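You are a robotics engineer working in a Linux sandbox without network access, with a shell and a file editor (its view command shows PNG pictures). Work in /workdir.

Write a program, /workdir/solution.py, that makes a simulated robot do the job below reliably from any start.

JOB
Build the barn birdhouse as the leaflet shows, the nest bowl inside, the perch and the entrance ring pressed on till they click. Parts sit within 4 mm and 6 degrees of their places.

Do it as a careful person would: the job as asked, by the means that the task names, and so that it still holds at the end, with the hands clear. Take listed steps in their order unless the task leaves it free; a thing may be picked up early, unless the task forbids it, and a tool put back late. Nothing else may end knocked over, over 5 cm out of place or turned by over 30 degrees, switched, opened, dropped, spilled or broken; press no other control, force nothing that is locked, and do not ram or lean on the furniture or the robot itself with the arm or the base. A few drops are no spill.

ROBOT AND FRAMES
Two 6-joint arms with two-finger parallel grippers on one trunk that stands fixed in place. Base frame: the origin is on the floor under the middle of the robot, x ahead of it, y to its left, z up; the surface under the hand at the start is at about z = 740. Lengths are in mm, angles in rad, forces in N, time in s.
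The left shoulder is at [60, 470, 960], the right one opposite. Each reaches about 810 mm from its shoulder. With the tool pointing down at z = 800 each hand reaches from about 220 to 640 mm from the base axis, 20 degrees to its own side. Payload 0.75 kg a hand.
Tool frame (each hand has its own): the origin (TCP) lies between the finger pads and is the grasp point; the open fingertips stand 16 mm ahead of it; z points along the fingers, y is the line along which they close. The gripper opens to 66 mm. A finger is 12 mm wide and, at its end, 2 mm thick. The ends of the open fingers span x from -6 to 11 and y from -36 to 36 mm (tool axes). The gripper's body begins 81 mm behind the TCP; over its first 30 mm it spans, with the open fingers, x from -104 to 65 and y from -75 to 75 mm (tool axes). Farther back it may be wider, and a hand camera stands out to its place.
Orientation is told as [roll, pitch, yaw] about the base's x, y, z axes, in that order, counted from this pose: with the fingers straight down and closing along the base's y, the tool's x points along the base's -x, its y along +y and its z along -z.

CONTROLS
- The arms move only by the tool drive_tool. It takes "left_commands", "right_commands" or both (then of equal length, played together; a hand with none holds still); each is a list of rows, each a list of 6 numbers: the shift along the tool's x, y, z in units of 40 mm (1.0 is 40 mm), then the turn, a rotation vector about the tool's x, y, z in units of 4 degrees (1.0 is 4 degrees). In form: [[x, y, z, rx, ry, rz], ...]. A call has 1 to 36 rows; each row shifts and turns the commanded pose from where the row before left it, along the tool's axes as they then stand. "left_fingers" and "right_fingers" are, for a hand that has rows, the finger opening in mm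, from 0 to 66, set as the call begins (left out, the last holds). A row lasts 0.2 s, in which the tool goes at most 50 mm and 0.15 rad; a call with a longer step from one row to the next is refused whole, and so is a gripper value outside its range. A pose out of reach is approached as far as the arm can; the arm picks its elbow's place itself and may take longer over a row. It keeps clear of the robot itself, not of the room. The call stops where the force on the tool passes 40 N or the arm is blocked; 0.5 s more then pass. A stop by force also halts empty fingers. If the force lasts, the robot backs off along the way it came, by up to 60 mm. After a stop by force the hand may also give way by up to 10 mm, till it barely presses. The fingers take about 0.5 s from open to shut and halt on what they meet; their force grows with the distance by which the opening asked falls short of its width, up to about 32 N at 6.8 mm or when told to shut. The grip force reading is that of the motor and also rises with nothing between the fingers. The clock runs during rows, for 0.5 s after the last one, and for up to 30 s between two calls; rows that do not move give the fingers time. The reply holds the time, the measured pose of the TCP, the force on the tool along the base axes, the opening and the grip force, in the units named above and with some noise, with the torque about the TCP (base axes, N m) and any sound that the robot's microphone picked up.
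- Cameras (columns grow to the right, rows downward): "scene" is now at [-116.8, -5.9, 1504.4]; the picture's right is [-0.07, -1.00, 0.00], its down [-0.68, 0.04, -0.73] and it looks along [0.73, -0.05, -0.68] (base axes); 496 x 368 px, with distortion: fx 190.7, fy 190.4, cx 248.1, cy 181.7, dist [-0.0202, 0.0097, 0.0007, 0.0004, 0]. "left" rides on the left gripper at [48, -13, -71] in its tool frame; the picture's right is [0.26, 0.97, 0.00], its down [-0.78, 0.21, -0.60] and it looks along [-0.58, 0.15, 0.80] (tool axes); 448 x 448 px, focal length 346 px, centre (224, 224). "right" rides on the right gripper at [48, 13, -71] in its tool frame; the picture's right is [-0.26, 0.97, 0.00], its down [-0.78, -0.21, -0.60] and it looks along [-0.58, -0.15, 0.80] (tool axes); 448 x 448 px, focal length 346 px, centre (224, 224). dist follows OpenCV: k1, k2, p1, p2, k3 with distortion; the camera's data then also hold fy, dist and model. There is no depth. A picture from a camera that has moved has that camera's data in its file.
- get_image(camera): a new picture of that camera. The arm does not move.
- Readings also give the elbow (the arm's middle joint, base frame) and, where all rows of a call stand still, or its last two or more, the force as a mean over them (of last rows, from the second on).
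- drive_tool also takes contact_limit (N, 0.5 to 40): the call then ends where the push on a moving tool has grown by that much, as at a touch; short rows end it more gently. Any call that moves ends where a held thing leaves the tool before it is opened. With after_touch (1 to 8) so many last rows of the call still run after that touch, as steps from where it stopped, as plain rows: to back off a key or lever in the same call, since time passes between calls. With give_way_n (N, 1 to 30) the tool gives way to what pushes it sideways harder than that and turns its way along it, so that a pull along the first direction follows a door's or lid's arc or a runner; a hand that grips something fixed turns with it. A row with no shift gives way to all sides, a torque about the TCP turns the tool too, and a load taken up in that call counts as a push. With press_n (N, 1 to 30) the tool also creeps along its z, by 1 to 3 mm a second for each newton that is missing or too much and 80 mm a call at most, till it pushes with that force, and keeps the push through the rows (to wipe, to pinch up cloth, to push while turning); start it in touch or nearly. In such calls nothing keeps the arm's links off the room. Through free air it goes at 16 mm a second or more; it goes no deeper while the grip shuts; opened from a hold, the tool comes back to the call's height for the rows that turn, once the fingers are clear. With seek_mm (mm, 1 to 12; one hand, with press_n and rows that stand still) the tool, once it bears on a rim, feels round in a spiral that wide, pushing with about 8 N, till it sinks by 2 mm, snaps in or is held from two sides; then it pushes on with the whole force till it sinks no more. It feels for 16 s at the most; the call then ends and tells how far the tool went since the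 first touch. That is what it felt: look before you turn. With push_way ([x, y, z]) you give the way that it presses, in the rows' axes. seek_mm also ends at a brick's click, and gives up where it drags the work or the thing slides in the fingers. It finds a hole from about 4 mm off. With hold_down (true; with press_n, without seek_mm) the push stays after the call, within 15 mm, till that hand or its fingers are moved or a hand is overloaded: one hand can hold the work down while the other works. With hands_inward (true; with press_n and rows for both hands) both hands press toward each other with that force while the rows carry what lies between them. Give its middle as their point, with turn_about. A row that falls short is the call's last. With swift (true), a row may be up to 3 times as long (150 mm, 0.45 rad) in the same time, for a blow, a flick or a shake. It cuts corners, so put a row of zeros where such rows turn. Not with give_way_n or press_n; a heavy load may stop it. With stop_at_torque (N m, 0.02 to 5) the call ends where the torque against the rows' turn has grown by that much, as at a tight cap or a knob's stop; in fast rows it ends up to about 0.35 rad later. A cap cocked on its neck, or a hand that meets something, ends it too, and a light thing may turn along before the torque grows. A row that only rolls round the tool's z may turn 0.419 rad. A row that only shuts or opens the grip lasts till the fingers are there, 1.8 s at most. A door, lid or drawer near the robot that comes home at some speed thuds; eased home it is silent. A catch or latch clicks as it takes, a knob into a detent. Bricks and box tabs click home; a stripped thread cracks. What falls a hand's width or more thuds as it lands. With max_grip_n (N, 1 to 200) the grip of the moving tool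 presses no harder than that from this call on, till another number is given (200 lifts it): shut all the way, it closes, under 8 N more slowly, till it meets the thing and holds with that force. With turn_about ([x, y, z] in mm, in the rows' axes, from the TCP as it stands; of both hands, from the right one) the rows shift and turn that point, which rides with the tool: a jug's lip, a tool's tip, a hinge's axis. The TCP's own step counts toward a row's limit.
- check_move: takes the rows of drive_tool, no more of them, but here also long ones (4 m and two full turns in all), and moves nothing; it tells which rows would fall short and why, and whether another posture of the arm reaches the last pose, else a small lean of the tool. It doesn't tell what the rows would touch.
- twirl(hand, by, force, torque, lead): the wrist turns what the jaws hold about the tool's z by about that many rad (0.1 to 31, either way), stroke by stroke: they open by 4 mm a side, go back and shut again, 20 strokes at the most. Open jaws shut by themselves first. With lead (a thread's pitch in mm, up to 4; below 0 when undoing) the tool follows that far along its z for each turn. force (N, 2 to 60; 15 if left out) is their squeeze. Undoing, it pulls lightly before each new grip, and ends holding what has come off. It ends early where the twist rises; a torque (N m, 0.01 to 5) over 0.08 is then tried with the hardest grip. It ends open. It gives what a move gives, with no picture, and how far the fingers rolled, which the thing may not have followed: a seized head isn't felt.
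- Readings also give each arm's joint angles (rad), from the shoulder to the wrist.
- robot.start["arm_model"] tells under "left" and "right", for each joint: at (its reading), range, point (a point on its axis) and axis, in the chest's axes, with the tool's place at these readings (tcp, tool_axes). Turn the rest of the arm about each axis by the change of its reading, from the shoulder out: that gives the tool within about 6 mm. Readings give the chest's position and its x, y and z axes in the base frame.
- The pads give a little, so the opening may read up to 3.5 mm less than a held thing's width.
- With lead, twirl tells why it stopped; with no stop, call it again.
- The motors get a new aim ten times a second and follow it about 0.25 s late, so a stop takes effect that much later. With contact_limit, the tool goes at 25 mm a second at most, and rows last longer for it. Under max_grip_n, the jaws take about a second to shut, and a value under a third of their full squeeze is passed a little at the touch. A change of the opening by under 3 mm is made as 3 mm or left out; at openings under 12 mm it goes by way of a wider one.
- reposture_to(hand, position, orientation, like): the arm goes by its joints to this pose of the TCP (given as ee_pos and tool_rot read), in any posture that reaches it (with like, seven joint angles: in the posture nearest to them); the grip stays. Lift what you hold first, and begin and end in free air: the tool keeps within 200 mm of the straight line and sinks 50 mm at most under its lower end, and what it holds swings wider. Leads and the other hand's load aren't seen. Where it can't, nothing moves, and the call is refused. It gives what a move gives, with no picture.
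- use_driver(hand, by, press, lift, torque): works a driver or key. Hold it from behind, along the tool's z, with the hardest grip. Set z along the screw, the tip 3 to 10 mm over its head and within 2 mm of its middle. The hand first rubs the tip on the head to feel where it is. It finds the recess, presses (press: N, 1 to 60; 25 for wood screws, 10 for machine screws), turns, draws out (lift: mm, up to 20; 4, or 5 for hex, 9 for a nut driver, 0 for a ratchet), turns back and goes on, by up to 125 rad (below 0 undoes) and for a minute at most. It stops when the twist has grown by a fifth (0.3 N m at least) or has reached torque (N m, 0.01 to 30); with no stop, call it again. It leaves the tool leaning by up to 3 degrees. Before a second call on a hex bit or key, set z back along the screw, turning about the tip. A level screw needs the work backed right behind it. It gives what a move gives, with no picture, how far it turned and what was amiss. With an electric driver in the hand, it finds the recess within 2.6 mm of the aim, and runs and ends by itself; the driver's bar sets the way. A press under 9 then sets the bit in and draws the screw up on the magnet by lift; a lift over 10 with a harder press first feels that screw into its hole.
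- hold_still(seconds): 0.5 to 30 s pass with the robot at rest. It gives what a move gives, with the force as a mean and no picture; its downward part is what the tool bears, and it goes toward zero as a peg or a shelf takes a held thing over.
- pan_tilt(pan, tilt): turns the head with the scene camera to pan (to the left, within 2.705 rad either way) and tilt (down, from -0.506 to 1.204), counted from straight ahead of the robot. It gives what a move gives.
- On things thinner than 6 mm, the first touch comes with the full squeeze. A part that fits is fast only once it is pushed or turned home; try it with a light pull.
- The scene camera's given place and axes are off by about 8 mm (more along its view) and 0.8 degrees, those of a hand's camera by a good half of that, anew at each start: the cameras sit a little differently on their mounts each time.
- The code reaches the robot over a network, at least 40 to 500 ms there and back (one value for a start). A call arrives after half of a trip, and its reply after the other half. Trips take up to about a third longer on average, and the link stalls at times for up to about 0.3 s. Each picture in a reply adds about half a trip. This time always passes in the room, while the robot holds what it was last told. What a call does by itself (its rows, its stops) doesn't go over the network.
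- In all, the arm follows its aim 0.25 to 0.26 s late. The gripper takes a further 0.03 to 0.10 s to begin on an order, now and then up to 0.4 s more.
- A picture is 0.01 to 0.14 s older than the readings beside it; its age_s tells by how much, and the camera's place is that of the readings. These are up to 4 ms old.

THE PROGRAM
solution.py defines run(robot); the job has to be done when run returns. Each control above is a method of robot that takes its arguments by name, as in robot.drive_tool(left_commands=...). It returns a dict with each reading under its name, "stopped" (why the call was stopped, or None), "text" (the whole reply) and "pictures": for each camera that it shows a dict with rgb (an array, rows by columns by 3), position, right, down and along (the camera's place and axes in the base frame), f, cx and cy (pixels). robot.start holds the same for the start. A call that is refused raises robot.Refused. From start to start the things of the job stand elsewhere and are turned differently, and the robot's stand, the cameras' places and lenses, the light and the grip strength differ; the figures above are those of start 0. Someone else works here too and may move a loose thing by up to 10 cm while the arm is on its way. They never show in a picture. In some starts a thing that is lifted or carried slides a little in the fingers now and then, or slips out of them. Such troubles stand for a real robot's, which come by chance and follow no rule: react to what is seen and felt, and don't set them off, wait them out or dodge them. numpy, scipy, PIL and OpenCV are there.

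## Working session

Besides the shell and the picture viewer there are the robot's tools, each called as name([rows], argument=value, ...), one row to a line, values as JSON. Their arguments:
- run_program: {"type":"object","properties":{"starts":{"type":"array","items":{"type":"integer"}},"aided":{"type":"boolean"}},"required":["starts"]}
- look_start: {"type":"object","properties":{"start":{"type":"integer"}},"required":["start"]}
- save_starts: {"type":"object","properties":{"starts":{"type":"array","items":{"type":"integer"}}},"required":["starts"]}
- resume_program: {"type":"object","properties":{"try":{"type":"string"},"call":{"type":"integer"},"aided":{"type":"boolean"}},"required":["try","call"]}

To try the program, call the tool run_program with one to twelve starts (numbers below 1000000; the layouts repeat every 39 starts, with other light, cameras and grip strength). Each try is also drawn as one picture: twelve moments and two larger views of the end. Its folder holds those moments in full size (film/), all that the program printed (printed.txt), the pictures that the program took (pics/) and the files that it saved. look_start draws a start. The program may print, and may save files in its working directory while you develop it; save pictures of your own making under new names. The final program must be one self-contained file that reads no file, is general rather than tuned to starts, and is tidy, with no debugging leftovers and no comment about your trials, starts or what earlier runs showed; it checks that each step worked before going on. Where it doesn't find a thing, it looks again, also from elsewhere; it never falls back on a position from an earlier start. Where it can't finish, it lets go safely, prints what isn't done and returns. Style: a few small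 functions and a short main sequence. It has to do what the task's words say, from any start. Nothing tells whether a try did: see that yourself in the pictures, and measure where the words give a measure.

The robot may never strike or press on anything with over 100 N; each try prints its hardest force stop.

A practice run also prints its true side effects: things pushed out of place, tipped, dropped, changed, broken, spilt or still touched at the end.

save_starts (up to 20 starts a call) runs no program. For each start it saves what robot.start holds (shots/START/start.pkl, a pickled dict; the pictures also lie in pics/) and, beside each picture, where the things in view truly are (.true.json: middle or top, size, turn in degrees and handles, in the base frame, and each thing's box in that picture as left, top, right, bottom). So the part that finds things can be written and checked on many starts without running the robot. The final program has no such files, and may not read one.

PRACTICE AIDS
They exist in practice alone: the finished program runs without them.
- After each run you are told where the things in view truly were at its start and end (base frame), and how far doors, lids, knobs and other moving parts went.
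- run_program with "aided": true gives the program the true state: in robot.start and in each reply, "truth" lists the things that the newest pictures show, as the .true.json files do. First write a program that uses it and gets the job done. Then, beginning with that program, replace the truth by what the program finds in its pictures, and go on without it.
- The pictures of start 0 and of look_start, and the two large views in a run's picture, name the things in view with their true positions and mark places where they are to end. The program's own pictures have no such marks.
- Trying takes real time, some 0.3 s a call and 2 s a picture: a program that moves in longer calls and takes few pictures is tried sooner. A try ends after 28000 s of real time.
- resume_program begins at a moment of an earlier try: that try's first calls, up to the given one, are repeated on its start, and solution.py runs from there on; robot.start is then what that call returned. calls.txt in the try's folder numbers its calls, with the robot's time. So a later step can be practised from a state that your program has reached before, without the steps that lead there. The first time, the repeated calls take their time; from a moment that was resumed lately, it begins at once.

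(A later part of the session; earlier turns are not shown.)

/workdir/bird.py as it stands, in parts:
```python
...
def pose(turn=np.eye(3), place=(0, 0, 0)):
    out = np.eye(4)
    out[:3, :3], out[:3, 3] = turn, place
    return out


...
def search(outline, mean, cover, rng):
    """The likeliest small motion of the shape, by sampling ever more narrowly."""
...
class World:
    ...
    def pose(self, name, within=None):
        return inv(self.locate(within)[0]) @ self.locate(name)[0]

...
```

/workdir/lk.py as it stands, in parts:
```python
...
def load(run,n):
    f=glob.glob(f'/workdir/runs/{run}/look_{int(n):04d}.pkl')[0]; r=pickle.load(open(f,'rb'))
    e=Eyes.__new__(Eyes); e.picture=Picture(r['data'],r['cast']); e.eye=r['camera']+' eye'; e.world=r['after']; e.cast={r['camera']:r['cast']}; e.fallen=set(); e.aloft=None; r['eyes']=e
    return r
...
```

```bash
cd /workdir && cat > t66.py <<'E'
from lk import *
import re
rows=[]
for run in sorted(glob.glob('/workdir/runs/0*_start*')):
    run=run.split('/')[-1]
    if run[:3] not in sys.argv[1:]: continue
    L=open(f'/workdir/runs/{run}/log.txt').read().splitlines()
    num=lambda l:int(l[1:].split()[0])
    ck={l.split('checkpoint ')[1]:num(l) for l in L if 'checkpoint' in l and l[0]=='['}
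    if 'second panel' not in ck: continue
    b=pickle.load(open(f'/workdir/runs/{run}/ck_{ck["beam"]:04d}.pkl','rb')); F=b.world.pose('floor')
    M={int(l.split()[0]):l for l in open(f'/workdir/runs/{run}/moves.txt')}
    o=[round(F[0,3]),run]
    for a,c in (('beam','first panel'),('first panel','second panel')):
        S=[l for l in L if l[0]=='[' and ck[a]<num(l)<=ck[c]]
        hov=[l for l in S if '] hover' in l]; n=len(hov)-sum('hampered' in l for l in S)
        st=np.array([np.array(re.search(r'\[([^\[\]]*)\] *\S+$',l)[1].split(),float) for l in S if '] settle 1' in l and num(l)>num(hov[0])] or [np.zeros(6)])
        q=eval(M[num(hov[-1])].split(' q ')[1])
        o+=[n,'rms',np.sqrt((st[:,:2]**2).mean(0)).round(1),np.round(q[3:5],2)]
    rows.append(o)
for r in sorted(rows,key=lambda r:r[:2]): print(*r)
E
python t66.py 057 058 060; sed -n '/def supple/,/def grip/p' src/s6_arm.py; grep -n "def settle" -A32 src/s6_arm.py
```

```text
346 058_start416 2 rms [0. 0.] [-2.88  0.64] 4 rms [0. 0.] [1.39 1.19]
346 060_start435 2 rms [0. 0.] [2.68 0.77] 1 rms [0. 0.] [1.52 1.27]
352 057_start407 1 rms [0. 0.] [2.68 0.77] 1 rms [0. 0.] [1.4  1.32]
353 058_start414 1 rms [0. 0.] [2.66 0.85] 1 rms [0. 0.] [1.33 1.39]
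355 058_start418 8 rms [0. 0.] [2.76 0.81] 3 rms [0. 0.] [1.36 1.39]
358 058_start408 1 rms [0. 0.] [2.68 0.85] 1 rms [0. 0.] [1.37 1.45]
359 057_start403 1 rms [0. 0.] [2.69 0.82] 1 rms [0. 0.] [1.34 1.41]
359 058_start409 1 rms [0. 0.] [-2.72  0.57] 2 rms [0. 0.] [1.36 1.31]
360 060_start442 5 rms [0. 0.] [2.69 0.78] 1 rms [0. 0.] [1.35 1.41]
362 057_start406 8 rms [0. 0.] [2.73 0.81] 4 rms [0. 0.] [1.57 1.34]
371 058_start411 1 rms [0. 0.] [2.5  0.81] 2 rms [0. 0.] [1.27 1.38]
373 058_start419 4 rms [0. 0.] [2.76 0.65] 1 rms [0. 0.] [1.29 1.44]
382 057_start399 6 rms [0. 0.] [2.79 0.63] 1 rms [0. 0.] [1.29 1.41]
382 058_start415 1 rms [0. 0.] [2.86 0.58] 1 rms [0. 0.] [1.29 1.47]
384 057_start366 5 rms [0. 0.] [2.72 0.61] 2 rms [0. 0.] [1.26 1.4 ]
385 057_start405 3 rms [0. 0.] [2.75 0.6 ] 4 rms [0. 0.] [1.27 1.39]
385 060_start438 1 rms [0. 0.] [2.78 0.62] 1 rms [0. 0.] [1.33 1.42]
387 057_start401 1 rms [0. 0.] [2.82 0.63] 1 rms [0. 0.] [1.22 1.45]
387 058_start417 1 rms [0. 0.] [2.76 0.58] 3 rms [0. 0.] [1.19 1.4 ]
391 058_start412 1 rms [0. 0.] [2.44 0.79] 1 rms [0. 0.] [1.27 1.39]
396 057_start397 4 rms [0. 0.] [2.79 0.52] 4 rms [0. 0.] [1.25 1.39]
396 057_start404 2 rms [0. 0.] [2.8 0.6] 1 rms [0. 0.] [1.24 1.46]
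396 060_start441 1 rms [0. 0.] [2.78 0.59] 1 rms [0. 0.] [1.22 1.45]
398 060_start436 2 rms [0. 0.] [2.85 0.54] 1 rms [0. 0.] [1.25 1.39]
398 060_start443 6 rms [0. 0.] [2.79 0.64] 5 rms [0. 0.] [1.24 1.45]
399 057_start402 1 rms [0. 0.] [2.81 0.57] 1 rms [0. 0.] [1.22 1.43]
401 058_start410 1 rms [0. 0.] [2.78 0.61] 4 rms [0. 0.] [1.26 1.44]
401 060_start437 9 rms [0. 0.] [2.46 0.76] 1 rms [0. 0.] [1.22 1.42]
402 057_start398 1 rms [0. 0.] [2.75 0.59] 1 rms [0. 0.] [1.22 1.43]
402 060_start433 1 rms [0. 0.] [2.44 0.64] 1 rms [0. 0.] [1.22 1.47]
403 057_start400 1 rms [0. 0.] [2.78 0.68] 2 rms [0. 0.] [1.28 1.46]
403 060_start432 1 rms [0. 0.] [2.83 0.59] 1 rms [0. 0.] [1.26 1.44]
403 060_start434 1 rms [0. 0.] [2.45 0.81] 4 rms [0. 0.] [1.23 1.42]
403 060_start440 8 rms [0. 0.] [2.81 0.62] 4 rms [0. 0.] [1.23 1.44]
404 058_start413 1 rms [0. 0.] [2.78 0.62] 1 rms [0. 0.] [1.25 1.5 ]
404 060_start439 10 rms [0. 0.] [2.79 0.62] 2 rms [0. 0.] [1.3  1.47]
    def supple(self, tools, tip, weights, bend, resting=True):
        """Joint rows for tool poses with the sticky shoulder at rest or easing in; the others bend to keep the tip's way."""
        rows = backward(self.hand, tools)
        easing = (self.aim[1] - rows[0, 1]) * np.maximum(1 - np.arange(len(rows)) / 7, 0)
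        slope = weights[:, None] * (adjoint(inv(tools[-1] @ tip)) @ screws(self.hand, rows[-1]))
        others = np.linalg.pinv(slope * [1, 0, 1, 1, 1, 1])
        give = bend / max(np.abs(others @ slope[:, 1]).max(), 1)
        rows[:, 1] += np.clip(self.joints()[1] - rows[:, 1] if resting else easing, -give, give)
        for _ in range(3):
            rows -= [others @ (to_twist(miss) * weights) for miss in inv(tools @ tip) @ forward(self.hand, rows) @ tip]
        return rows

    def settle(self, tool, within, tip=GRIPPING, weights=WEIGHTS):
        """Runs up to a pose along the tip's axis, again and again till the tip (in the tool's frame) is in place."""
        def miss(joints):
            return to_twist(inv(tool @ tip) @ forward(self.hand, joints) @ tip)
        tools = np.array([tool @ tip @ shift(0, 0, back) @ inv(tip) for back in (4, 4, 2, 0)])
        for turn, limit in enumerate(within * np.linspace(1, 1.8, 7)):
            rows = self.supple(tools, tip, weights, .04)
            resting = norm(miss(rows[-1]) * weights) < limit * .6 and abs(rows[-1, 1] - self.joints()[1]) < .0003
            self.follow(rows if resting else backward(self.hand, tools[-1:]))
            log('      settle', int(resting), miss(self.joints()) * [1, 1, 1, 57, 57, 57], round(1000 * (self.joints() - backward(self.hand, tool))[1], 1))
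            left = miss(self.joints())
            if norm(left * weights) < limit * (resting or within > .7) or turn and norm(left[:3]) > 7:
                return

    def line(self, tool, mm):
        distance, degrees = gap(self.tool(), tool)
        count = 1 + int(max(distance, degrees * 3) / mm)
        rows = backward(self.hand, [between(self.tool(), tool, (k + 1) / count) for k in range(count)])
        if leeway(rows).min() < -.07 or np.abs(np.diff(np.r_[[self.joints()], rows], axis=0)).max() > .6:
            raise Trouble(f"the {self.hand} arm can't go straight there")
        return rows

    def glide(self, tool, mm=10, fingers=None, free=True):
        self.follow(self.line(tool, mm), fingers, free)

    def haul(self, way):
        """Draws what the hand grips along a way, leading the soft arm by as much as it takes."""
        start, lead = self.tool(), np.zeros(3)
        for _ in range(9):
            miss = start[:3, 3] + way - self.tool()[:3, 3]
            log('      haul', miss, lead, self.reply[self.hand + '_ft_force'])
            if miss @ unit(way) < 4:
                return
            leads = np.linspace(lead, lead + unit(miss) * min(norm(miss), 16), 6)[1:]
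            self.follow(backward(self.hand, [shift(lead) @ start for lead in leads]), free=False)
            lead = leads[-1]

    def check_load(self):
        if self.load and self.world.opening[self.hand] < 3:
            raise Lost(self.load)

    def carried(self):
        return carry(self.world.pose(self.load, self.hand), HULLS[self.load]) if self.load else None

    def travel(self, goal, fingers=None):
        """Goes round everything to a posture, slowly where it passes close and after a stop by force."""
        if leeway(goal) < -.06:
            raise Trouble(f"the {self.hand} arm does not reach that far")
        bulk = max(self.world.opening[self.hand], fingers or 0), self.carried()
        for pace in np.array([1, .5, .3]) * {None: 19, "floor": 10}.get(self.load, 14):
            room = Room(self.world, self.hand, [self.load])
            way = level_route(self.world, room, goal, *bulk) if self.load == "floor" else route(room, self.joints(), goal, *bulk)
            rows = np.vstack([rows_between(a, b, pace * np.clip(min(a[2], b[2]), .4, 1)) for a, b in zip(way, way[1:])])
            rows = rows[(room.clearance(rows, *bulk) < 22) | (np.arange(len(rows))[::-1] % 2 == 0)]
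            braking = [rows[-2] * (1 - share) + rows[-1] * share for share in (.65, .9, 1)] if len(rows) > 1 else rows
            with contextlib.suppress(Trouble):
                return self.follow(np.vstack([rows[:-1], braking]), fingers)
            self.check_load()
        raise Trouble(f"the {self.hand} arm is held up")

    def park(self):
        if norm((self.joints() - PARK[self.hand]) * LEVERS) > 40:
            self.travel(PARK[self.hand])

    def grip(self, opening):
177:    def settle(self, tool, within, tip=GRIPPING, weights=WEIGHTS):
178-        """Runs up to a pose along the tip's axis, again and again till the tip (in the tool's frame) is in place."""
179-        def miss(joints):
180-            return to_twist(inv(tool @ tip) @ forward(self.hand, joints) @ tip)
181-        tools = np.array([tool @ tip @ shift(0, 0, back) @ inv(tip) for back in (4, 4, 2, 0)])
182-        for turn, limit in enumerate(within * np.linspace(1, 1.8, 7)):
183-            rows = self.supple(tools, tip, weights, .04)
184-            resting = norm(miss(rows[-1]) * weights) < limit * .6 and abs(rows[-1, 1] - self.joints()[1]) < .0003
185-            self.follow(rows if resting else backward(self.hand, tools[-1:]))
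186-            log('      settle', int(resting), miss(self.joints()) * [1, 1, 1, 57, 57, 57], round(1000 * (self.joints() - backward(self.hand, tool))[1], 1))
187-            left = miss(self.joints())
188-            if norm(left * weights) < limit * (resting or within > .7) or turn and norm(left[:3]) > 7:
189-                return
190-
191-    def line(self, tool, mm):
192-        distance, degrees = gap(self.tool(), tool)
193-        count = 1 + int(max(distance, degrees * 3) / mm)
194-        rows = backward(self.hand, [between(self.tool(), tool, (k + 1) / count) for k in range(count)])
195-        if leeway(rows).min() < -.07 or np.abs(np.diff(np.r_[[self.joints()], rows], axis=0)).max() > .6:
196-            raise Trouble(f"the {self.hand} arm can't go straight there")
197-        return rows
198-
199-    def glide(self, tool, mm=10, fingers=None, free=True):
200-        self.follow(self.line(tool, mm), fingers, free)
201-
202-    def haul(self, way):
203-        """Draws what the hand grips along a way, leading the soft arm by as much as it takes."""
204-        start, lead = self.tool(), np.zeros(3)
205-        for _ in range(9):
206-            miss = start[:3, 3] + way - self.tool()[:3, 3]
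207-            log('      haul', miss, lead, self.reply[self.hand + '_ft_force'])
208-            if miss @ unit(way) < 4:
209-                return
```

run_program(starts=[139,187,190,252,258,266,270,316,444,445,446,447])

```text
start 139: the program ran to its end; ended at 1330 s after 653 calls; force stops 0; side effects: none; picture: runs/061_start139/film.png
truly, at the start (base frame, mm): birdhouse floor middle [564.0, -114.0, 759.0], turned 42.0 degrees; nest bowl middle [387.0, -129.0, 763.0], turned 20.0 degrees; front gable middle [625.0, 110.0, 820.0], turned -90.0 degrees; flower gable middle [630.0, 255.0, 820.0], turned -90.0 degrees; window wall middle [530.0, 252.0, 804.0], turned -90.0 degrees; roof panel middle [630.0, -325.0, 783.0], turned -177.0 degrees; window wall middle [530.0, 108.0, 804.0], turned -90.0 degrees; roof panel middle [560.0, -325.0, 783.0], turned -177.0 degrees; ridge beam middle [445.0, 112.0, 765.0], turned 2.0 degrees; wooden cupola middle [447.0, 255.0, 763.0], turned -25.0 degrees; cupola roof middle [489.0, 169.0, 758.0], turned 93.0 degrees; rooster vane middle [475.0, -272.0, 772.0], turned -90.0 degrees; entrance ring middle [418.0, -317.0, 752.0], turned -176.0 degrees; wooden perch middle [526.0, -365.0, 752.0], turned -35.0 degrees; birdhouse project board middle [500.0, -70.0, 749.0], turned -90.0 degrees
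truly, at the end (base frame, mm): birdhouse floor middle [389.0, 6.0, 759.0], turned 1.0 degrees; front gable middle [390.0, -43.0, 833.0], turned 1.0 degrees; flower gable middle [387.0, 70.0, 833.0], turned 1.0 degrees; roof panel middle [345.0, 15.0, 890.0], turned -178.0 degrees; window wall middle [335.0, 14.0, 817.0], turned -89.0 degrees; roof panel middle [431.0, 16.0, 890.0], turned 2.0 degrees; ridge beam middle [388.0, 17.0, 910.0], turned 2.0 degrees; wooden cupola middle [388.0, 17.0, 936.0], turned 1.0 degrees; cupola roof middle [388.0, 17.0, 958.0], turned -179.0 degrees; rooster vane middle [389.0, 17.0, 984.0], turned 2.0 degrees
ALL DONE []

start 187: the program ran to its end; ended at 1650 s after 849 calls; force stops 0; side effects: none; picture: runs/061_start187/film.png
truly, at the start (base frame, mm): birdhouse floor middle [523.0, -56.0, 759.0], turned 8.0 degrees; nest bowl middle [390.0, -180.0, 763.0], turned -90.0 degrees; front gable middle [625.0, 160.0, 820.0], turned -90.0 degrees; flower gable middle [630.0, 305.0, 820.0], turned -90.0 degrees; window wall middle [530.0, 302.0, 804.0], turned -90.0 degrees; roof panel middle [630.0, -275.0, 783.0], turned -175.0 degrees; window wall middle [530.0, 158.0, 804.0], turned -90.0 degrees; roof panel middle [560.0, -275.0, 783.0], turned -175.0 degrees; ridge beam middle [355.0, 197.0, 765.0], turned -138.0 degrees; wooden cupola middle [405.0, 307.0, 763.0], turned -89.0 degrees; cupola roof middle [366.0, 35.0, 758.0], turned 113.0 degrees; rooster vane middle [475.0, -222.0, 772.0], turned -90.0 degrees; entrance ring middle [324.0, -280.0, 751.0], turned 73.0 degrees; wooden perch middle [490.0, -401.0, 752.0], turned -155.0 degrees; birdhouse project board middle [500.0, -20.0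, 749.0], turned -90.0 degrees
truly, at the end (base frame, mm): birdhouse floor middle [387.0, 5.0, 759.0], turned 2.0 degrees; front gable middle [389.0, -44.0, 833.0], turned 2.0 degrees; flower gable middle [385.0, 69.0, 833.0], turned 2.0 degrees; roof panel middle [344.0, 13.0, 890.0], turned -178.0 degrees; window wall middle [333.0, 13.0, 817.0], turned -88.0 degrees; roof panel middle [430.0, 16.0, 890.0], turned 2.0 degrees; ridge beam middle [387.0, 14.0, 910.0], turned -178.0 degrees; wooden cupola middle [387.0, 14.0, 936.0], turned 4.0 degrees; cupola roof middle [387.0, 13.0, 958.0], turned -175.0 degrees; rooster vane middle [389.0, 13.0, 984.0], turned 6.0 degrees
first panel: the first panel does not go in
first panel: the first panel does not go in
ALL DONE []

start 190: the program ran to its end; ended at 1502 s after 736 calls; force stops 0; side effects: none; picture: runs/061_start190/film.png
truly, at the start (base frame, mm): birdhouse floor middle [420.0, -120.0, 759.0], turned -90.0 degrees; nest bowl middle [590.0, -188.0, 763.0], turned -74.0 degrees; front gable middle [575.0, 60.0, 820.0], turned -90.0 degrees; flower gable middle [580.0, 205.0, 820.0], turned -90.0 degrees; window wall middle [480.0, 202.0, 804.0], turned -90.0 degrees; roof panel middle [580.0, -375.0, 783.0], turned -160.0 degrees; window wall middle [480.0, 58.0, 804.0], turned -90.0 degrees; roof panel middle [510.0, -375.0, 783.0], turned -160.0 degrees; ridge beam middle [282.0, -40.0, 765.0], turned 167.0 degrees; wooden cupola middle [414.0, 275.0, 763.0], turned 67.0 degrees; cupola roof middle [289.0, 138.0, 758.0], turned 154.0 degrees; rooster vane middle [425.0, -322.0, 772.0], turned -90.0 degrees; entrance ring middle [467.0, -387.0, 752.0], turned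 -5.0 degrees; wooden perch middle [439.0, -475.0, 752.0], turned 121.0 degrees; birdhouse project board middle [450.0, -120.0, 749.0], turned -90.0 degrees
truly, at the end (base frame, mm): birdhouse floor middle [379.0, 10.0, 759.0], turned 14.0 degrees; front gable middle [392.0, -37.0, 833.0], turned 15.0 degrees; flower gable middle [363.0, 73.0, 833.0], turned 14.0 degrees; roof panel middle [335.0, 9.0, 890.0], turned -166.0 degrees; window wall middle [325.0, 7.0, 817.0], turned -76.0 degrees; roof panel middle [419.0, 31.0, 890.0], turned 14.0 degrees; ridge beam middle [377.0, 21.0, 910.0], turned 15.0 degrees; wooden cupola middle [377.0, 20.0, 936.0], turned -166.0 degrees; cupola roof middle [378.0, 20.0, 958.0], turned -166.0 degrees; rooster vane middle [379.0, 20.0, 984.0], turned 14.0 degrees
floor: the floor is not where it was
second panel: the second panel sticks
ALL DONE []

start 252: the program ran to its end; ended at 1626 s after 770 calls; force stops 0; side effects: none; picture: runs/061_start252/film.png
truly, at the start (base frame, mm): birdhouse floor middle [404.0, -129.0, 759.0], turned 89.0 degrees; nest bowl middle [561.0, -225.0, 763.0], turned 56.0 degrees; front gable middle [574.0, 50.0, 820.0], turned -90.0 degrees; flower gable middle [579.0, 195.0, 820.0], turned -90.0 degrees; window wall middle [479.0, 192.0, 804.0], turned -90.0 degrees; roof panel middle [578.0, -385.0, 783.0], turned -159.0 degrees; window wall middle [478.0, 48.0, 804.0], turned -90.0 degrees; roof panel middle [508.0, -385.0, 783.0], turned -159.0 degrees; ridge beam middle [426.0, 93.0, 765.0], turned 17.0 degrees; wooden cupola middle [534.0, 257.0, 763.0], turned -119.0 degrees; cupola roof middle [627.0, 142.0, 757.0], turned 33.0 degrees; rooster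 vane middle [423.0, -331.0, 772.0], turned -90.0 degrees; entrance ring middle [271.0, -184.0, 751.0], turned -80.0 degrees; wooden perch middle [461.0, -439.0, 752.0], turned 28.0 degrees; birdhouse project board middle [448.0, -130.0, 749.0], turned -90.0 degrees
truly, at the end (base frame, mm): birdhouse floor middle [353.0, -1.0, 759.0], turned -1.0 degrees; front gable middle [352.0, -50.0, 833.0], turned -1.0 degrees; flower gable middle [354.0, 63.0, 833.0], turned -1.0 degrees; roof panel middle [310.0, 9.0, 890.0], turned 179.0 degrees; window wall middle [299.0, 10.0, 817.0], turned -91.0 degrees; roof panel middle [396.0, 8.0, 890.0], turned -1.0 degrees; ridge beam middle [353.0, 10.0, 910.0], turned -1.0 degrees; wooden cupola middle [353.0, 10.0, 936.0], turned 90.0 degrees; cupola roof middle [353.0, 10.0, 958.0], turned 1.0 degrees; rooster vane middle [355.0, 10.0, 984.0], turned 1.0 degrees
ALL DONE []

start 258: the program ran to its end; ended at 1412 s after 653 calls; force stops 0; side effects: none; picture: runs/061_start258/film.png
truly, at the start (base frame, mm): birdhouse floor middle [420.0, 30.0, 759.0], turned -90.0 degrees; nest bowl middle [370.0, -94.0, 763.0], turned 87.0 degrees; front gable middle [575.0, 210.0, 820.0], turned -90.0 degrees; flower gable middle [580.0, 355.0, 820.0], turned -90.0 degrees; window wall middle [480.0, 352.0, 804.0], turned -90.0 degrees; roof panel middle [580.0, -225.0, 783.0], turned -160.0 degrees; window wall middle [480.0, 208.0, 804.0], turned -90.0 degrees; roof panel middle [510.0, -225.0, 783.0], turned -160.0 degrees; ridge beam middle [418.0, 214.0, 765.0], turned 165.0 degrees; wooden cupola middle [435.0, 380.0, 763.0], turned -153.0 degrees; cupola roof middle [340.0, 237.0, 758.0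], turned 30.0 degrees; rooster vane middle [425.0, -172.0, 772.0], turned -90.0 degrees; entrance ring middle [288.0, -255.0, 752.0], turned -67.0 degrees; wooden perch middle [378.0, -273.0, 752.0], turned -180.0 degrees; birdhouse project board middle [450.0, 30.0, 749.0], turned -90.0 degrees
truly, at the end (base frame, mm): birdhouse floor middle [352.0, 1.0, 759.0], turned -1.0 degrees; front gable middle [352.0, -48.0, 833.0], turned -1.0 degrees; flower gable middle [354.0, 65.0, 833.0], turned -1.0 degrees; roof panel middle [310.0, 12.0, 890.0], turned 179.0 degrees; window wall middle [299.0, 12.0, 817.0], turned -91.0 degrees; roof panel middle [396.0, 10.0, 890.0], turned -1.0 degrees; ridge beam middle [353.0, 11.0, 910.0], turned 179.0 degrees; wooden cupola middle [353.0, 12.0, 936.0], turned -91.0 degrees; cupola roof middle [354.0, 12.0, 958.0], turned 179.0 degrees; rooster vane middle [355.0, 12.0, 984.0], turned -1.0 degrees
ALL DONE []

start 266: the program ran to its end; ended at 1850 s after 801 calls; force stops 0; side effects: none; picture: runs/061_start266/film.png
truly, at the start (base frame, mm): birdhouse floor middle [479.0, -115.0, 759.0], turned 12.0 degrees; nest bowl middle [460.0, -277.0, 763.0], turned 116.0 degrees; front gable middle [668.0, 56.0, 820.0], turned -89.0 degrees; flower gable middle [670.0, 201.0, 820.0], turned -89.0 degrees; window wall middle [570.0, 196.0, 804.0], turned -89.0 degrees; roof panel middle [679.0, -379.0, 783.0], turned -103.0 degrees; window wall middle [572.0, 52.0, 804.0], turned -89.0 degrees; roof panel middle [609.0, -380.0, 783.0], turned -103.0 degrees; ridge beam middle [480.0, 155.0, 765.0], turned -164.0 degrees; cupola roof middle [393.0, 279.0, 757.0], turned 125.0 degrees;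 rooster vane middle [523.0, -328.0, 772.0], turned -89.0 degrees; entrance ring middle [474.0, -356.0, 752.0], turned 5.0 degrees; birdhouse project board middle [545.0, -126.0, 749.0], turned -89.0 degrees
truly, at the end (base frame, mm): birdhouse floor middle [439.0, -2.0, 759.0], turned 4.0 degrees; front gable middle [442.0, -50.0, 833.0], turned 4.0 degrees; flower gable middle [435.0, 62.0, 833.0], turned 4.0 degrees; roof panel middle [395.0, 6.0, 890.0], turned -176.0 degrees; window wall middle [385.0, 5.0, 817.0], turned -86.0 degrees; roof panel middle [482.0, 11.0, 890.0], turned 4.0 degrees; ridge beam middle [438.0, 9.0, 910.0], turned -176.0 degrees; wooden cupola middle [439.0, 9.0, 936.0], turned 4.0 degrees; cupola roof middle [439.0, 9.0, 958.0], turned -176.0 degrees; rooster vane middle [440.0, 10.0, 984.0], turned 5.0 degrees
floor: the floor is not where it was
bowl: the bowl is not where it was
ALL DONE []

start 270: the program ran to its end; ended at 1669 s after 854 calls; force stops 0; side effects: none; picture: runs/061_start270/film.png
truly, at the start (base frame, mm): birdhouse floor middle [566.0, -283.0, 759.0], turned 6.0 degrees; nest bowl middle [426.0, -156.0, 763.0], turned 158.0 degrees; front gable middle [626.0, -45.0, 820.0], turned -90.0 degrees; flower gable middle [631.0, 100.0, 820.0], turned -90.0 degrees; window wall middle [531.0, 97.0, 804.0], turned -90.0 degrees; roof panel middle [630.0, -480.0, 783.0], turned -178.0 degrees; window wall middle [531.0, -47.0, 804.0], turned -90.0 degrees; roof panel middle [560.0, -480.0, 783.0], turned -178.0 degrees; ridge beam middle [475.0, -9.0, 765.0], turned -165.0 degrees; wooden cupola middle [448.0, 183.0, 762.0], turned 27.0 degrees; cupola roof middle [339.0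, 38.0, 758.0], turned 92.0 degrees; rooster vane middle [475.0, -426.0, 772.0], turned -90.0 degrees; entrance ring middle [334.0, -263.0, 752.0], turned 51.0 degrees; wooden perch middle [393.0, -604.0, 752.0], turned -87.0 degrees; birdhouse project board middle [500.0, -225.0, 749.0], turned -90.0 degrees
truly, at the end (base frame, mm): birdhouse floor middle [391.0, 2.0, 759.0], turned 1.0 degrees; front gable middle [392.0, -46.0, 833.0], turned 1.0 degrees; flower gable middle [389.0, 66.0, 833.0], turned 2.0 degrees; roof panel middle [348.0, 12.0, 890.0], turned -178.0 degrees; window wall middle [337.0, 11.0, 817.0], turned -89.0 degrees; roof panel middle [434.0, 14.0, 890.0], turned 2.0 degrees; ridge beam middle [391.0, 12.0, 910.0], turned -178.0 degrees; wooden cupola middle [391.0, 12.0, 936.0], turned 2.0 degrees; cupola roof middle [391.0, 12.0, 958.0], turned -176.0 degrees; rooster vane middle [392.0, 13.0, 984.0], turned 5.0 degrees; birdhouse project board middle [490.0, -225.0, 749.0], turned -89.0 degrees
cupola: the cupola is not where it was
vane: the right arm can't go straight there
ALL DONE []

start 316: the program ran to its end; ended at 1973 s after 854 calls; force stops 0; side effects: none; picture: runs/061_start316/film.png
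truly, at the start (base frame, mm): birdhouse floor middle [441.0, -48.0, 759.0], turned 2.0 degrees; nest bowl middle [547.0, -199.0, 763.0], turned 107.0 degrees; front gable middle [675.0, 110.0, 820.0], turned -90.0 degrees; flower gable middle [680.0, 255.0, 820.0], turned -90.0 degrees; window wall middle [580.0, 252.0, 804.0], turned -90.0 degrees; roof panel middle [680.0, -325.0, 783.0], turned -23.0 degrees; window wall middle [580.0, 108.0, 804.0], turned -90.0 degrees; roof panel middle [610.0, -325.0, 783.0], turned -23.0 degrees; ridge beam middle [740.0, 223.0, 747.0], turned 178.0 degrees; wooden cupola middle [444.0, 306.0, 763.0], turned -81.0 degrees; cupola roof middle [463.0, 136.0, 758.0], turned -26.0 degrees; rooster vane middle [525.0, -272.0, 772.0], turned -90.0 degrees; entrance ring middle [412.0, -270.0, 752.0], turned 12.0 degrees; wooden perch middle [431.0, -434.0, 752.0], turned -39.0 degrees; birdhouse project board middle [550.0, -70.0, 749.0], turned -90.0 degrees
truly, at the end (base frame, mm): birdhouse floor middle [443.0, 8.0, 759.0], turned 2.0 degrees; front gable middle [445.0, -41.0, 833.0], turned 2.0 degrees; flower gable middle [441.0, 71.0, 833.0], turned 2.0 degrees; roof panel middle [400.0, 15.0, 890.0], turned -178.0 degrees; window wall middle [389.0, 16.0, 817.0], turned -88.0 degrees; roof panel middle [486.0, 19.0, 890.0], turned 2.0 degrees; ridge beam middle [443.0, 16.0, 910.0], turned 2.0 degrees; wooden cupola middle [444.0, 17.0, 936.0], turned 92.0 degrees; cupola roof middle [444.0, 17.0, 958.0], turned 2.0 degrees; rooster vane middle [445.0, 17.0, 984.0], turned 2.0 degrees
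ALL DONE []

start 444: the program ran to its end; ended at 1527 s after 776 calls; force stops 0; side effects: none; picture: runs/061_start444/film.png
truly, at the start (base frame, mm): birdhouse floor middle [521.0, -92.0, 759.0], turned -94.0 degrees; nest bowl middle [390.0, -230.0, 763.0], turned -90.0 degrees; front gable middle [625.0, 110.0, 820.0], turned -90.0 degrees; flower gable middle [630.0, 255.0, 820.0], turned -90.0 degrees; window wall middle [530.0, 252.0, 804.0], turned -90.0 degrees; roof panel middle [630.0, -325.0, 783.0], turned -174.0 degrees; window wall middle [530.0, 108.0, 804.0], turned -90.0 degrees; roof panel middle [560.0, -325.0, 783.0], turned -174.0 degrees; ridge beam middle [382.0, 73.0, 765.0], turned 124.0 degrees; wooden cupola middle [420.0, 346.0, 761.0], turned 55.0 degrees; cupola roof middle [377.0, 182.0, 758.0], turned -96.0 degrees; rooster vane middle [475.0, -271.0, 772.0], turned -90.0 degrees; entrance ring middle [379.0, -299.0, 752.0], turned -166.0 degrees; wooden perch middle [589.0, -440.0, 752.0], turned -138.0 degrees; birdhouse project board middle [500.0, -70.0, 749.0], turned -90.0 degrees
truly, at the end (base frame, mm): birdhouse floor middle [375.0, -2.0, 759.0], turned -1.0 degrees; front gable middle [374.0, -51.0, 833.0], turned -1.0 degrees; flower gable middle [376.0, 62.0, 833.0], turned -1.0 degrees; roof panel middle [332.0, 8.0, 890.0], turned 179.0 degrees; window wall middle [321.0, 9.0, 817.0], turned -91.0 degrees; roof panel middle [418.0, 7.0, 890.0], turned -1.0 degrees; ridge beam middle [376.0, 9.0, 910.0], turned 179.0 degrees; wooden cupola middle [376.0, 9.0, 936.0], turned 90.0 degrees; cupola roof middle [376.0, 9.0, 958.0], turned 0.0 degrees; rooster vane middle [377.0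, 9.0, 984.0], turned 0.0 degrees
floor: the beam is not where it was
bowl: the bowl is not where it was
cupola: the cupola is not where it was
ALL DONE []

start 445: the program ran to its end; ended at 1436 s after 630 calls; force stops 0; side effects: none; picture: runs/061_start445/film.png
truly, at the start (base frame, mm): birdhouse floor middle [420.0, -20.0, 759.0], turned -90.0 degrees; nest bowl middle [585.0, 37.0, 763.0], turned -97.0 degrees; front gable middle [575.0, 160.0, 820.0], turned -90.0 degrees; flower gable middle [580.0, 305.0, 820.0], turned -90.0 degrees; window wall middle [480.0, 302.0, 804.0], turned -90.0 degrees; roof panel middle [580.0, -275.0, 783.0], turned -161.0 degrees; window wall middle [480.0, 158.0, 804.0], turned -90.0 degrees; roof panel middle [510.0, -275.0, 783.0], turned -161.0 degrees; ridge beam middle [446.0, 162.0, 765.0], turned -174.0 degrees; wooden cupola middle [312.0, 325.0, 763.0], turned 14.0 degrees; cupola roof middle [303.0, 222.0, 758.0], turned -147.0 degrees; rooster vane middle [425.0, -222.0, 772.0], turned -90.0 degrees; entrance ring middle [353.0, -296.0, 752.0], turned 144.0 degrees; wooden perch middle [341.0, -385.0, 752.0], turned -173.0 degrees; birdhouse project board middle [450.0, -20.0, 749.0], turned -90.0 degrees
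truly, at the end (base frame, mm): birdhouse floor middle [354.0, 5.0, 759.0], turned 0.0 degrees; front gable middle [354.0, -44.0, 833.0], turned 0.0 degrees; flower gable middle [354.0, 69.0, 833.0], turned 0.0 degrees; roof panel middle [311.0, 15.0, 890.0], turned -180.0 degrees; window wall middle [300.0, 15.0, 817.0], turned -90.0 degrees; roof panel middle [398.0, 14.0, 890.0], turned 0.0 degrees; ridge beam middle [355.0, 15.0, 910.0], turned -180.0 degrees; wooden cupola middle [355.0, 16.0, 936.0], turned 91.0 degrees; cupola roof middle [355.0, 16.0, 958.0], turned 1.0 degrees; rooster vane middle [356.0, 16.0, 984.0], turned 1.0 degrees
bowl: the way to the bowl is blocked
ALL DONE []

start 446: the program ran to its end; ended at 1407 s after 677 calls; force stops 0; side effects: none; picture: runs/061_start446/film.png
truly, at the start (base frame, mm): birdhouse floor middle [492.0, -18.0, 759.0], turned 70.0 degrees; nest bowl middle [340.0, -130.0, 763.0], turned -90.0 degrees; front gable middle [575.0, 210.0, 820.0], turned -90.0 degrees; flower gable middle [580.0, 355.0, 820.0], turned -90.0 degrees; window wall middle [480.0, 352.0, 804.0], turned -90.0 degrees; roof panel middle [580.0, -225.0, 783.0], turned -178.0 degrees; window wall middle [480.0, 208.0, 804.0], turned -90.0 degrees; roof panel middle [510.0, -225.0, 783.0], turned -178.0 degrees; ridge beam middle [390.0, 280.0, 765.0], turned 0.0 degrees; wooden cupola middle [353.0, 335.0, 763.0], turned -90.0 degrees; cupola roof middle [302.0, 40.0, 758.0], turned 58.0 degrees; rooster vane middle [425.0, -172.0, 772.0], turned -90.0 degrees; entrance ring middle [306.0, -239.0, 752.0], turned 41.0 degrees; wooden perch middle [469.0, -359.0, 752.0], turned 45.0 degrees; birdhouse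 project board middle [450.0, 30.0, 749.0], turned -90.0 degrees; birdhouse leaflet middle [765.0, 10.0, 873.0], turned -87.0 degrees
truly, at the end (base frame, mm): birdhouse floor middle [355.0, 6.0, 759.0], turned 1.0 degrees; front gable middle [356.0, -43.0, 833.0], turned 1.0 degrees; flower gable middle [354.0, 70.0, 833.0], turned 1.0 degrees; roof panel middle [311.0, 15.0, 890.0], turned -179.0 degrees; window wall middle [301.0, 15.0, 817.0], turned -89.0 degrees; roof panel middle [398.0, 17.0, 890.0], turned 1.0 degrees; ridge beam middle [355.0, 16.0, 910.0], turned -179.0 degrees; wooden cupola middle [355.0, 16.0, 936.0], turned 1.0 degrees; cupola roof middle [355.0, 16.0, 958.0], turned 1.0 degrees; rooster vane middle [357.0, 16.0, 984.0], turned 1.0 degrees
ALL DONE []

start 447: the program ran to its end; ended at 1402 s after 657 calls; force stops 0; side effects: none; picture: runs/061_start447/film.png
truly, at the start (base frame, mm): birdhouse floor middle [404.0, -129.0, 759.0], turned 89.0 degrees; nest bowl middle [561.0, -225.0, 763.0], turned 56.0 degrees; front gable middle [574.0, 50.0, 820.0], turned -90.0 degrees; flower gable middle [578.0, 195.0, 820.0], turned -90.0 degrees; window wall middle [478.0, 192.0, 804.0], turned -90.0 degrees; roof panel middle [578.0, -385.0, 783.0], turned -159.0 degrees; window wall middle [478.0, 48.0, 804.0], turned -90.0 degrees; roof panel middle [508.0, -385.0, 783.0], turned -159.0 degrees; ridge beam middle [426.0, 93.0, 765.0], turned 17.0 degrees; wooden cupola middle [533.0, 257.0, 763.0], turned -119.0 degrees; cupola roof middle [627.0, 143.0, 757.0], turned 33.0 degrees; rooster vane middle [423.0, -331.0, 772.0], turned -90.0 degrees; entrance ring middle [271.0, -183.0, 751.0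], turned -80.0 degrees; wooden perch middle [461.0, -439.0, 752.0], turned 28.0 degrees; birdhouse project board middle [448.0, -130.0, 749.0], turned -90.0 degrees
truly, at the end (base frame, mm): birdhouse floor middle [351.0, -1.0, 759.0], turned -1.0 degrees; front gable middle [350.0, -50.0, 833.0], turned 0.0 degrees; flower gable middle [351.0, 62.0, 833.0], turned 0.0 degrees; roof panel middle [308.0, 9.0, 890.0], turned 179.0 degrees; window wall middle [297.0, 9.0, 817.0], turned -91.0 degrees; roof panel middle [394.0, 9.0, 890.0], turned -1.0 degrees; ridge beam middle [351.0, 8.0, 910.0], turned -1.0 degrees; wooden cupola middle [351.0, 8.0, 936.0], turned 90.0 degrees; cupola roof middle [351.0, 8.0, 958.0], turned 0.0 degrees; rooster vane middle [352.0, 8.0, 984.0], turned 0.0 degrees
ALL DONE []
```

```bash
cd /workdir; cat > t67.py <<'E'
from lk import *
import re
R=[]
for run in sorted(glob.glob('/workdir/runs/0*_start*')):
    run=run.split('/')[-1]
    if run[:3] not in sys.argv[1:]: continue
    L=open(f'/workdir/runs/{run}/log.txt').read().splitlines()
    num=lambda l:int(l[1:].split()[0])
    ck={l.split('checkpoint ')[1]:num(l) for l in L if 'checkpoint' in l and l[0]=='['}
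    if 'vane' not in ck: continue
    row=[]
    for st in ('cupola','hat','vane'):
        w=pickle.load(open(f'/workdir/runs/{run}/ck_{ck[st]:04d}.pkl','rb')).world
        for n in ('cupola','hat','vane')[:1+('cupola','hat','vane').index(st)]:
            F=w.pose(n,'floor'); row.append((np.degrees(np.arctan2(F[1,0],F[0,0]))+45)%90-45)
    pre=[]
    for a,c in (('second panel','cupola'),('cupola','hat'),('hat','vane')):
        S=[l for l in L if l[0]=='[' and ck[a]<num(l)<=ck[c] and '] sight' in l]
        pre+=[float(re.search(r'\[([^\[\]]*)\] *\S+$',l)[1].split()[-1]) for l in S[-2:]]
    R.append(row+pre)
    if abs(row[-1])>2: print(run,np.round(row,1),np.round(pre,1))
R=np.array(R); print(len(R),R.mean(0).round(1),R.std(0).round(1))
E
python t67.py 053 057 058 060 061; grep -n '"cupola"\|"hat"\|"vane"' src/s8_plan.py; grep -n "def let_go" -A14 src/s6_arm.py
```

```text
058_start416 [0.3 1.4 0.4 1.3 1.9 2.6] [-0.1  0.2  0.4 -1.  -0.   0.7]
061_start187 [0.6 0.8 0.8 2.  2.7 3. ] [ 0.4  0.3  0.  -0.   1.   0.4]
58 [ 0.2  0.2  0.2  0.5  0.5  0.2  0.1  0.   0.  -0.  -0.2 -0.3] [0.4 0.5 0.5 0.5 0.7 0.7 0.2 0.3 0.3 0.3 0.3 0.3]
85:    "cupola": Part(28, holds([(0, 0, 17)]), 90, on_ridge(24), on_ridge(35), 11, (5, 5)),
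86:    "hat": Part(26, holds([(0, 0, 18.5)], yaws=(0, 90)), 180, on_ridge(52), on_ridge(59), 7, (5, 5)),
87:    "vane": Part(49, [hold for side in (1, -1) for hold in holds([(0, side, 31)], range(-55, 46, 5), (90 * side,))], 360,
95:    "vane": lying_plate(12, [shift(0, 0, -8.5)], 18, top=5),
98:    "cupola": Part(28, holds([(0, 0, 5)], range(75, 286, 15), liked=180), 90),
99:    "hat": Part(38, holds([(0, 0, 2)], range(75, 286, 15), liked=180), 90),
101:LEANT = {name: leaning_plate(name) for name in RACKED if name != "vane"}
103:ROOF = ["beam", "first panel", "second panel", "cupola", "hat", "vane"]
105:         "cupola": ["beam"], "hat": ["cupola"], "vane": ["hat"]}
251:    def let_go(self, opening):
252-        self.sag, self.load = self.unladen if self.load else self.sag, None
253-        self.grip(opening)
254-        self.glide(self.tool() @ shift(0, 0, -BACK_OFF), 7)
255-
256-
257-HULLS = {name: shape.hull() for name, shape in SHAPES.items() if name != "board"}
```

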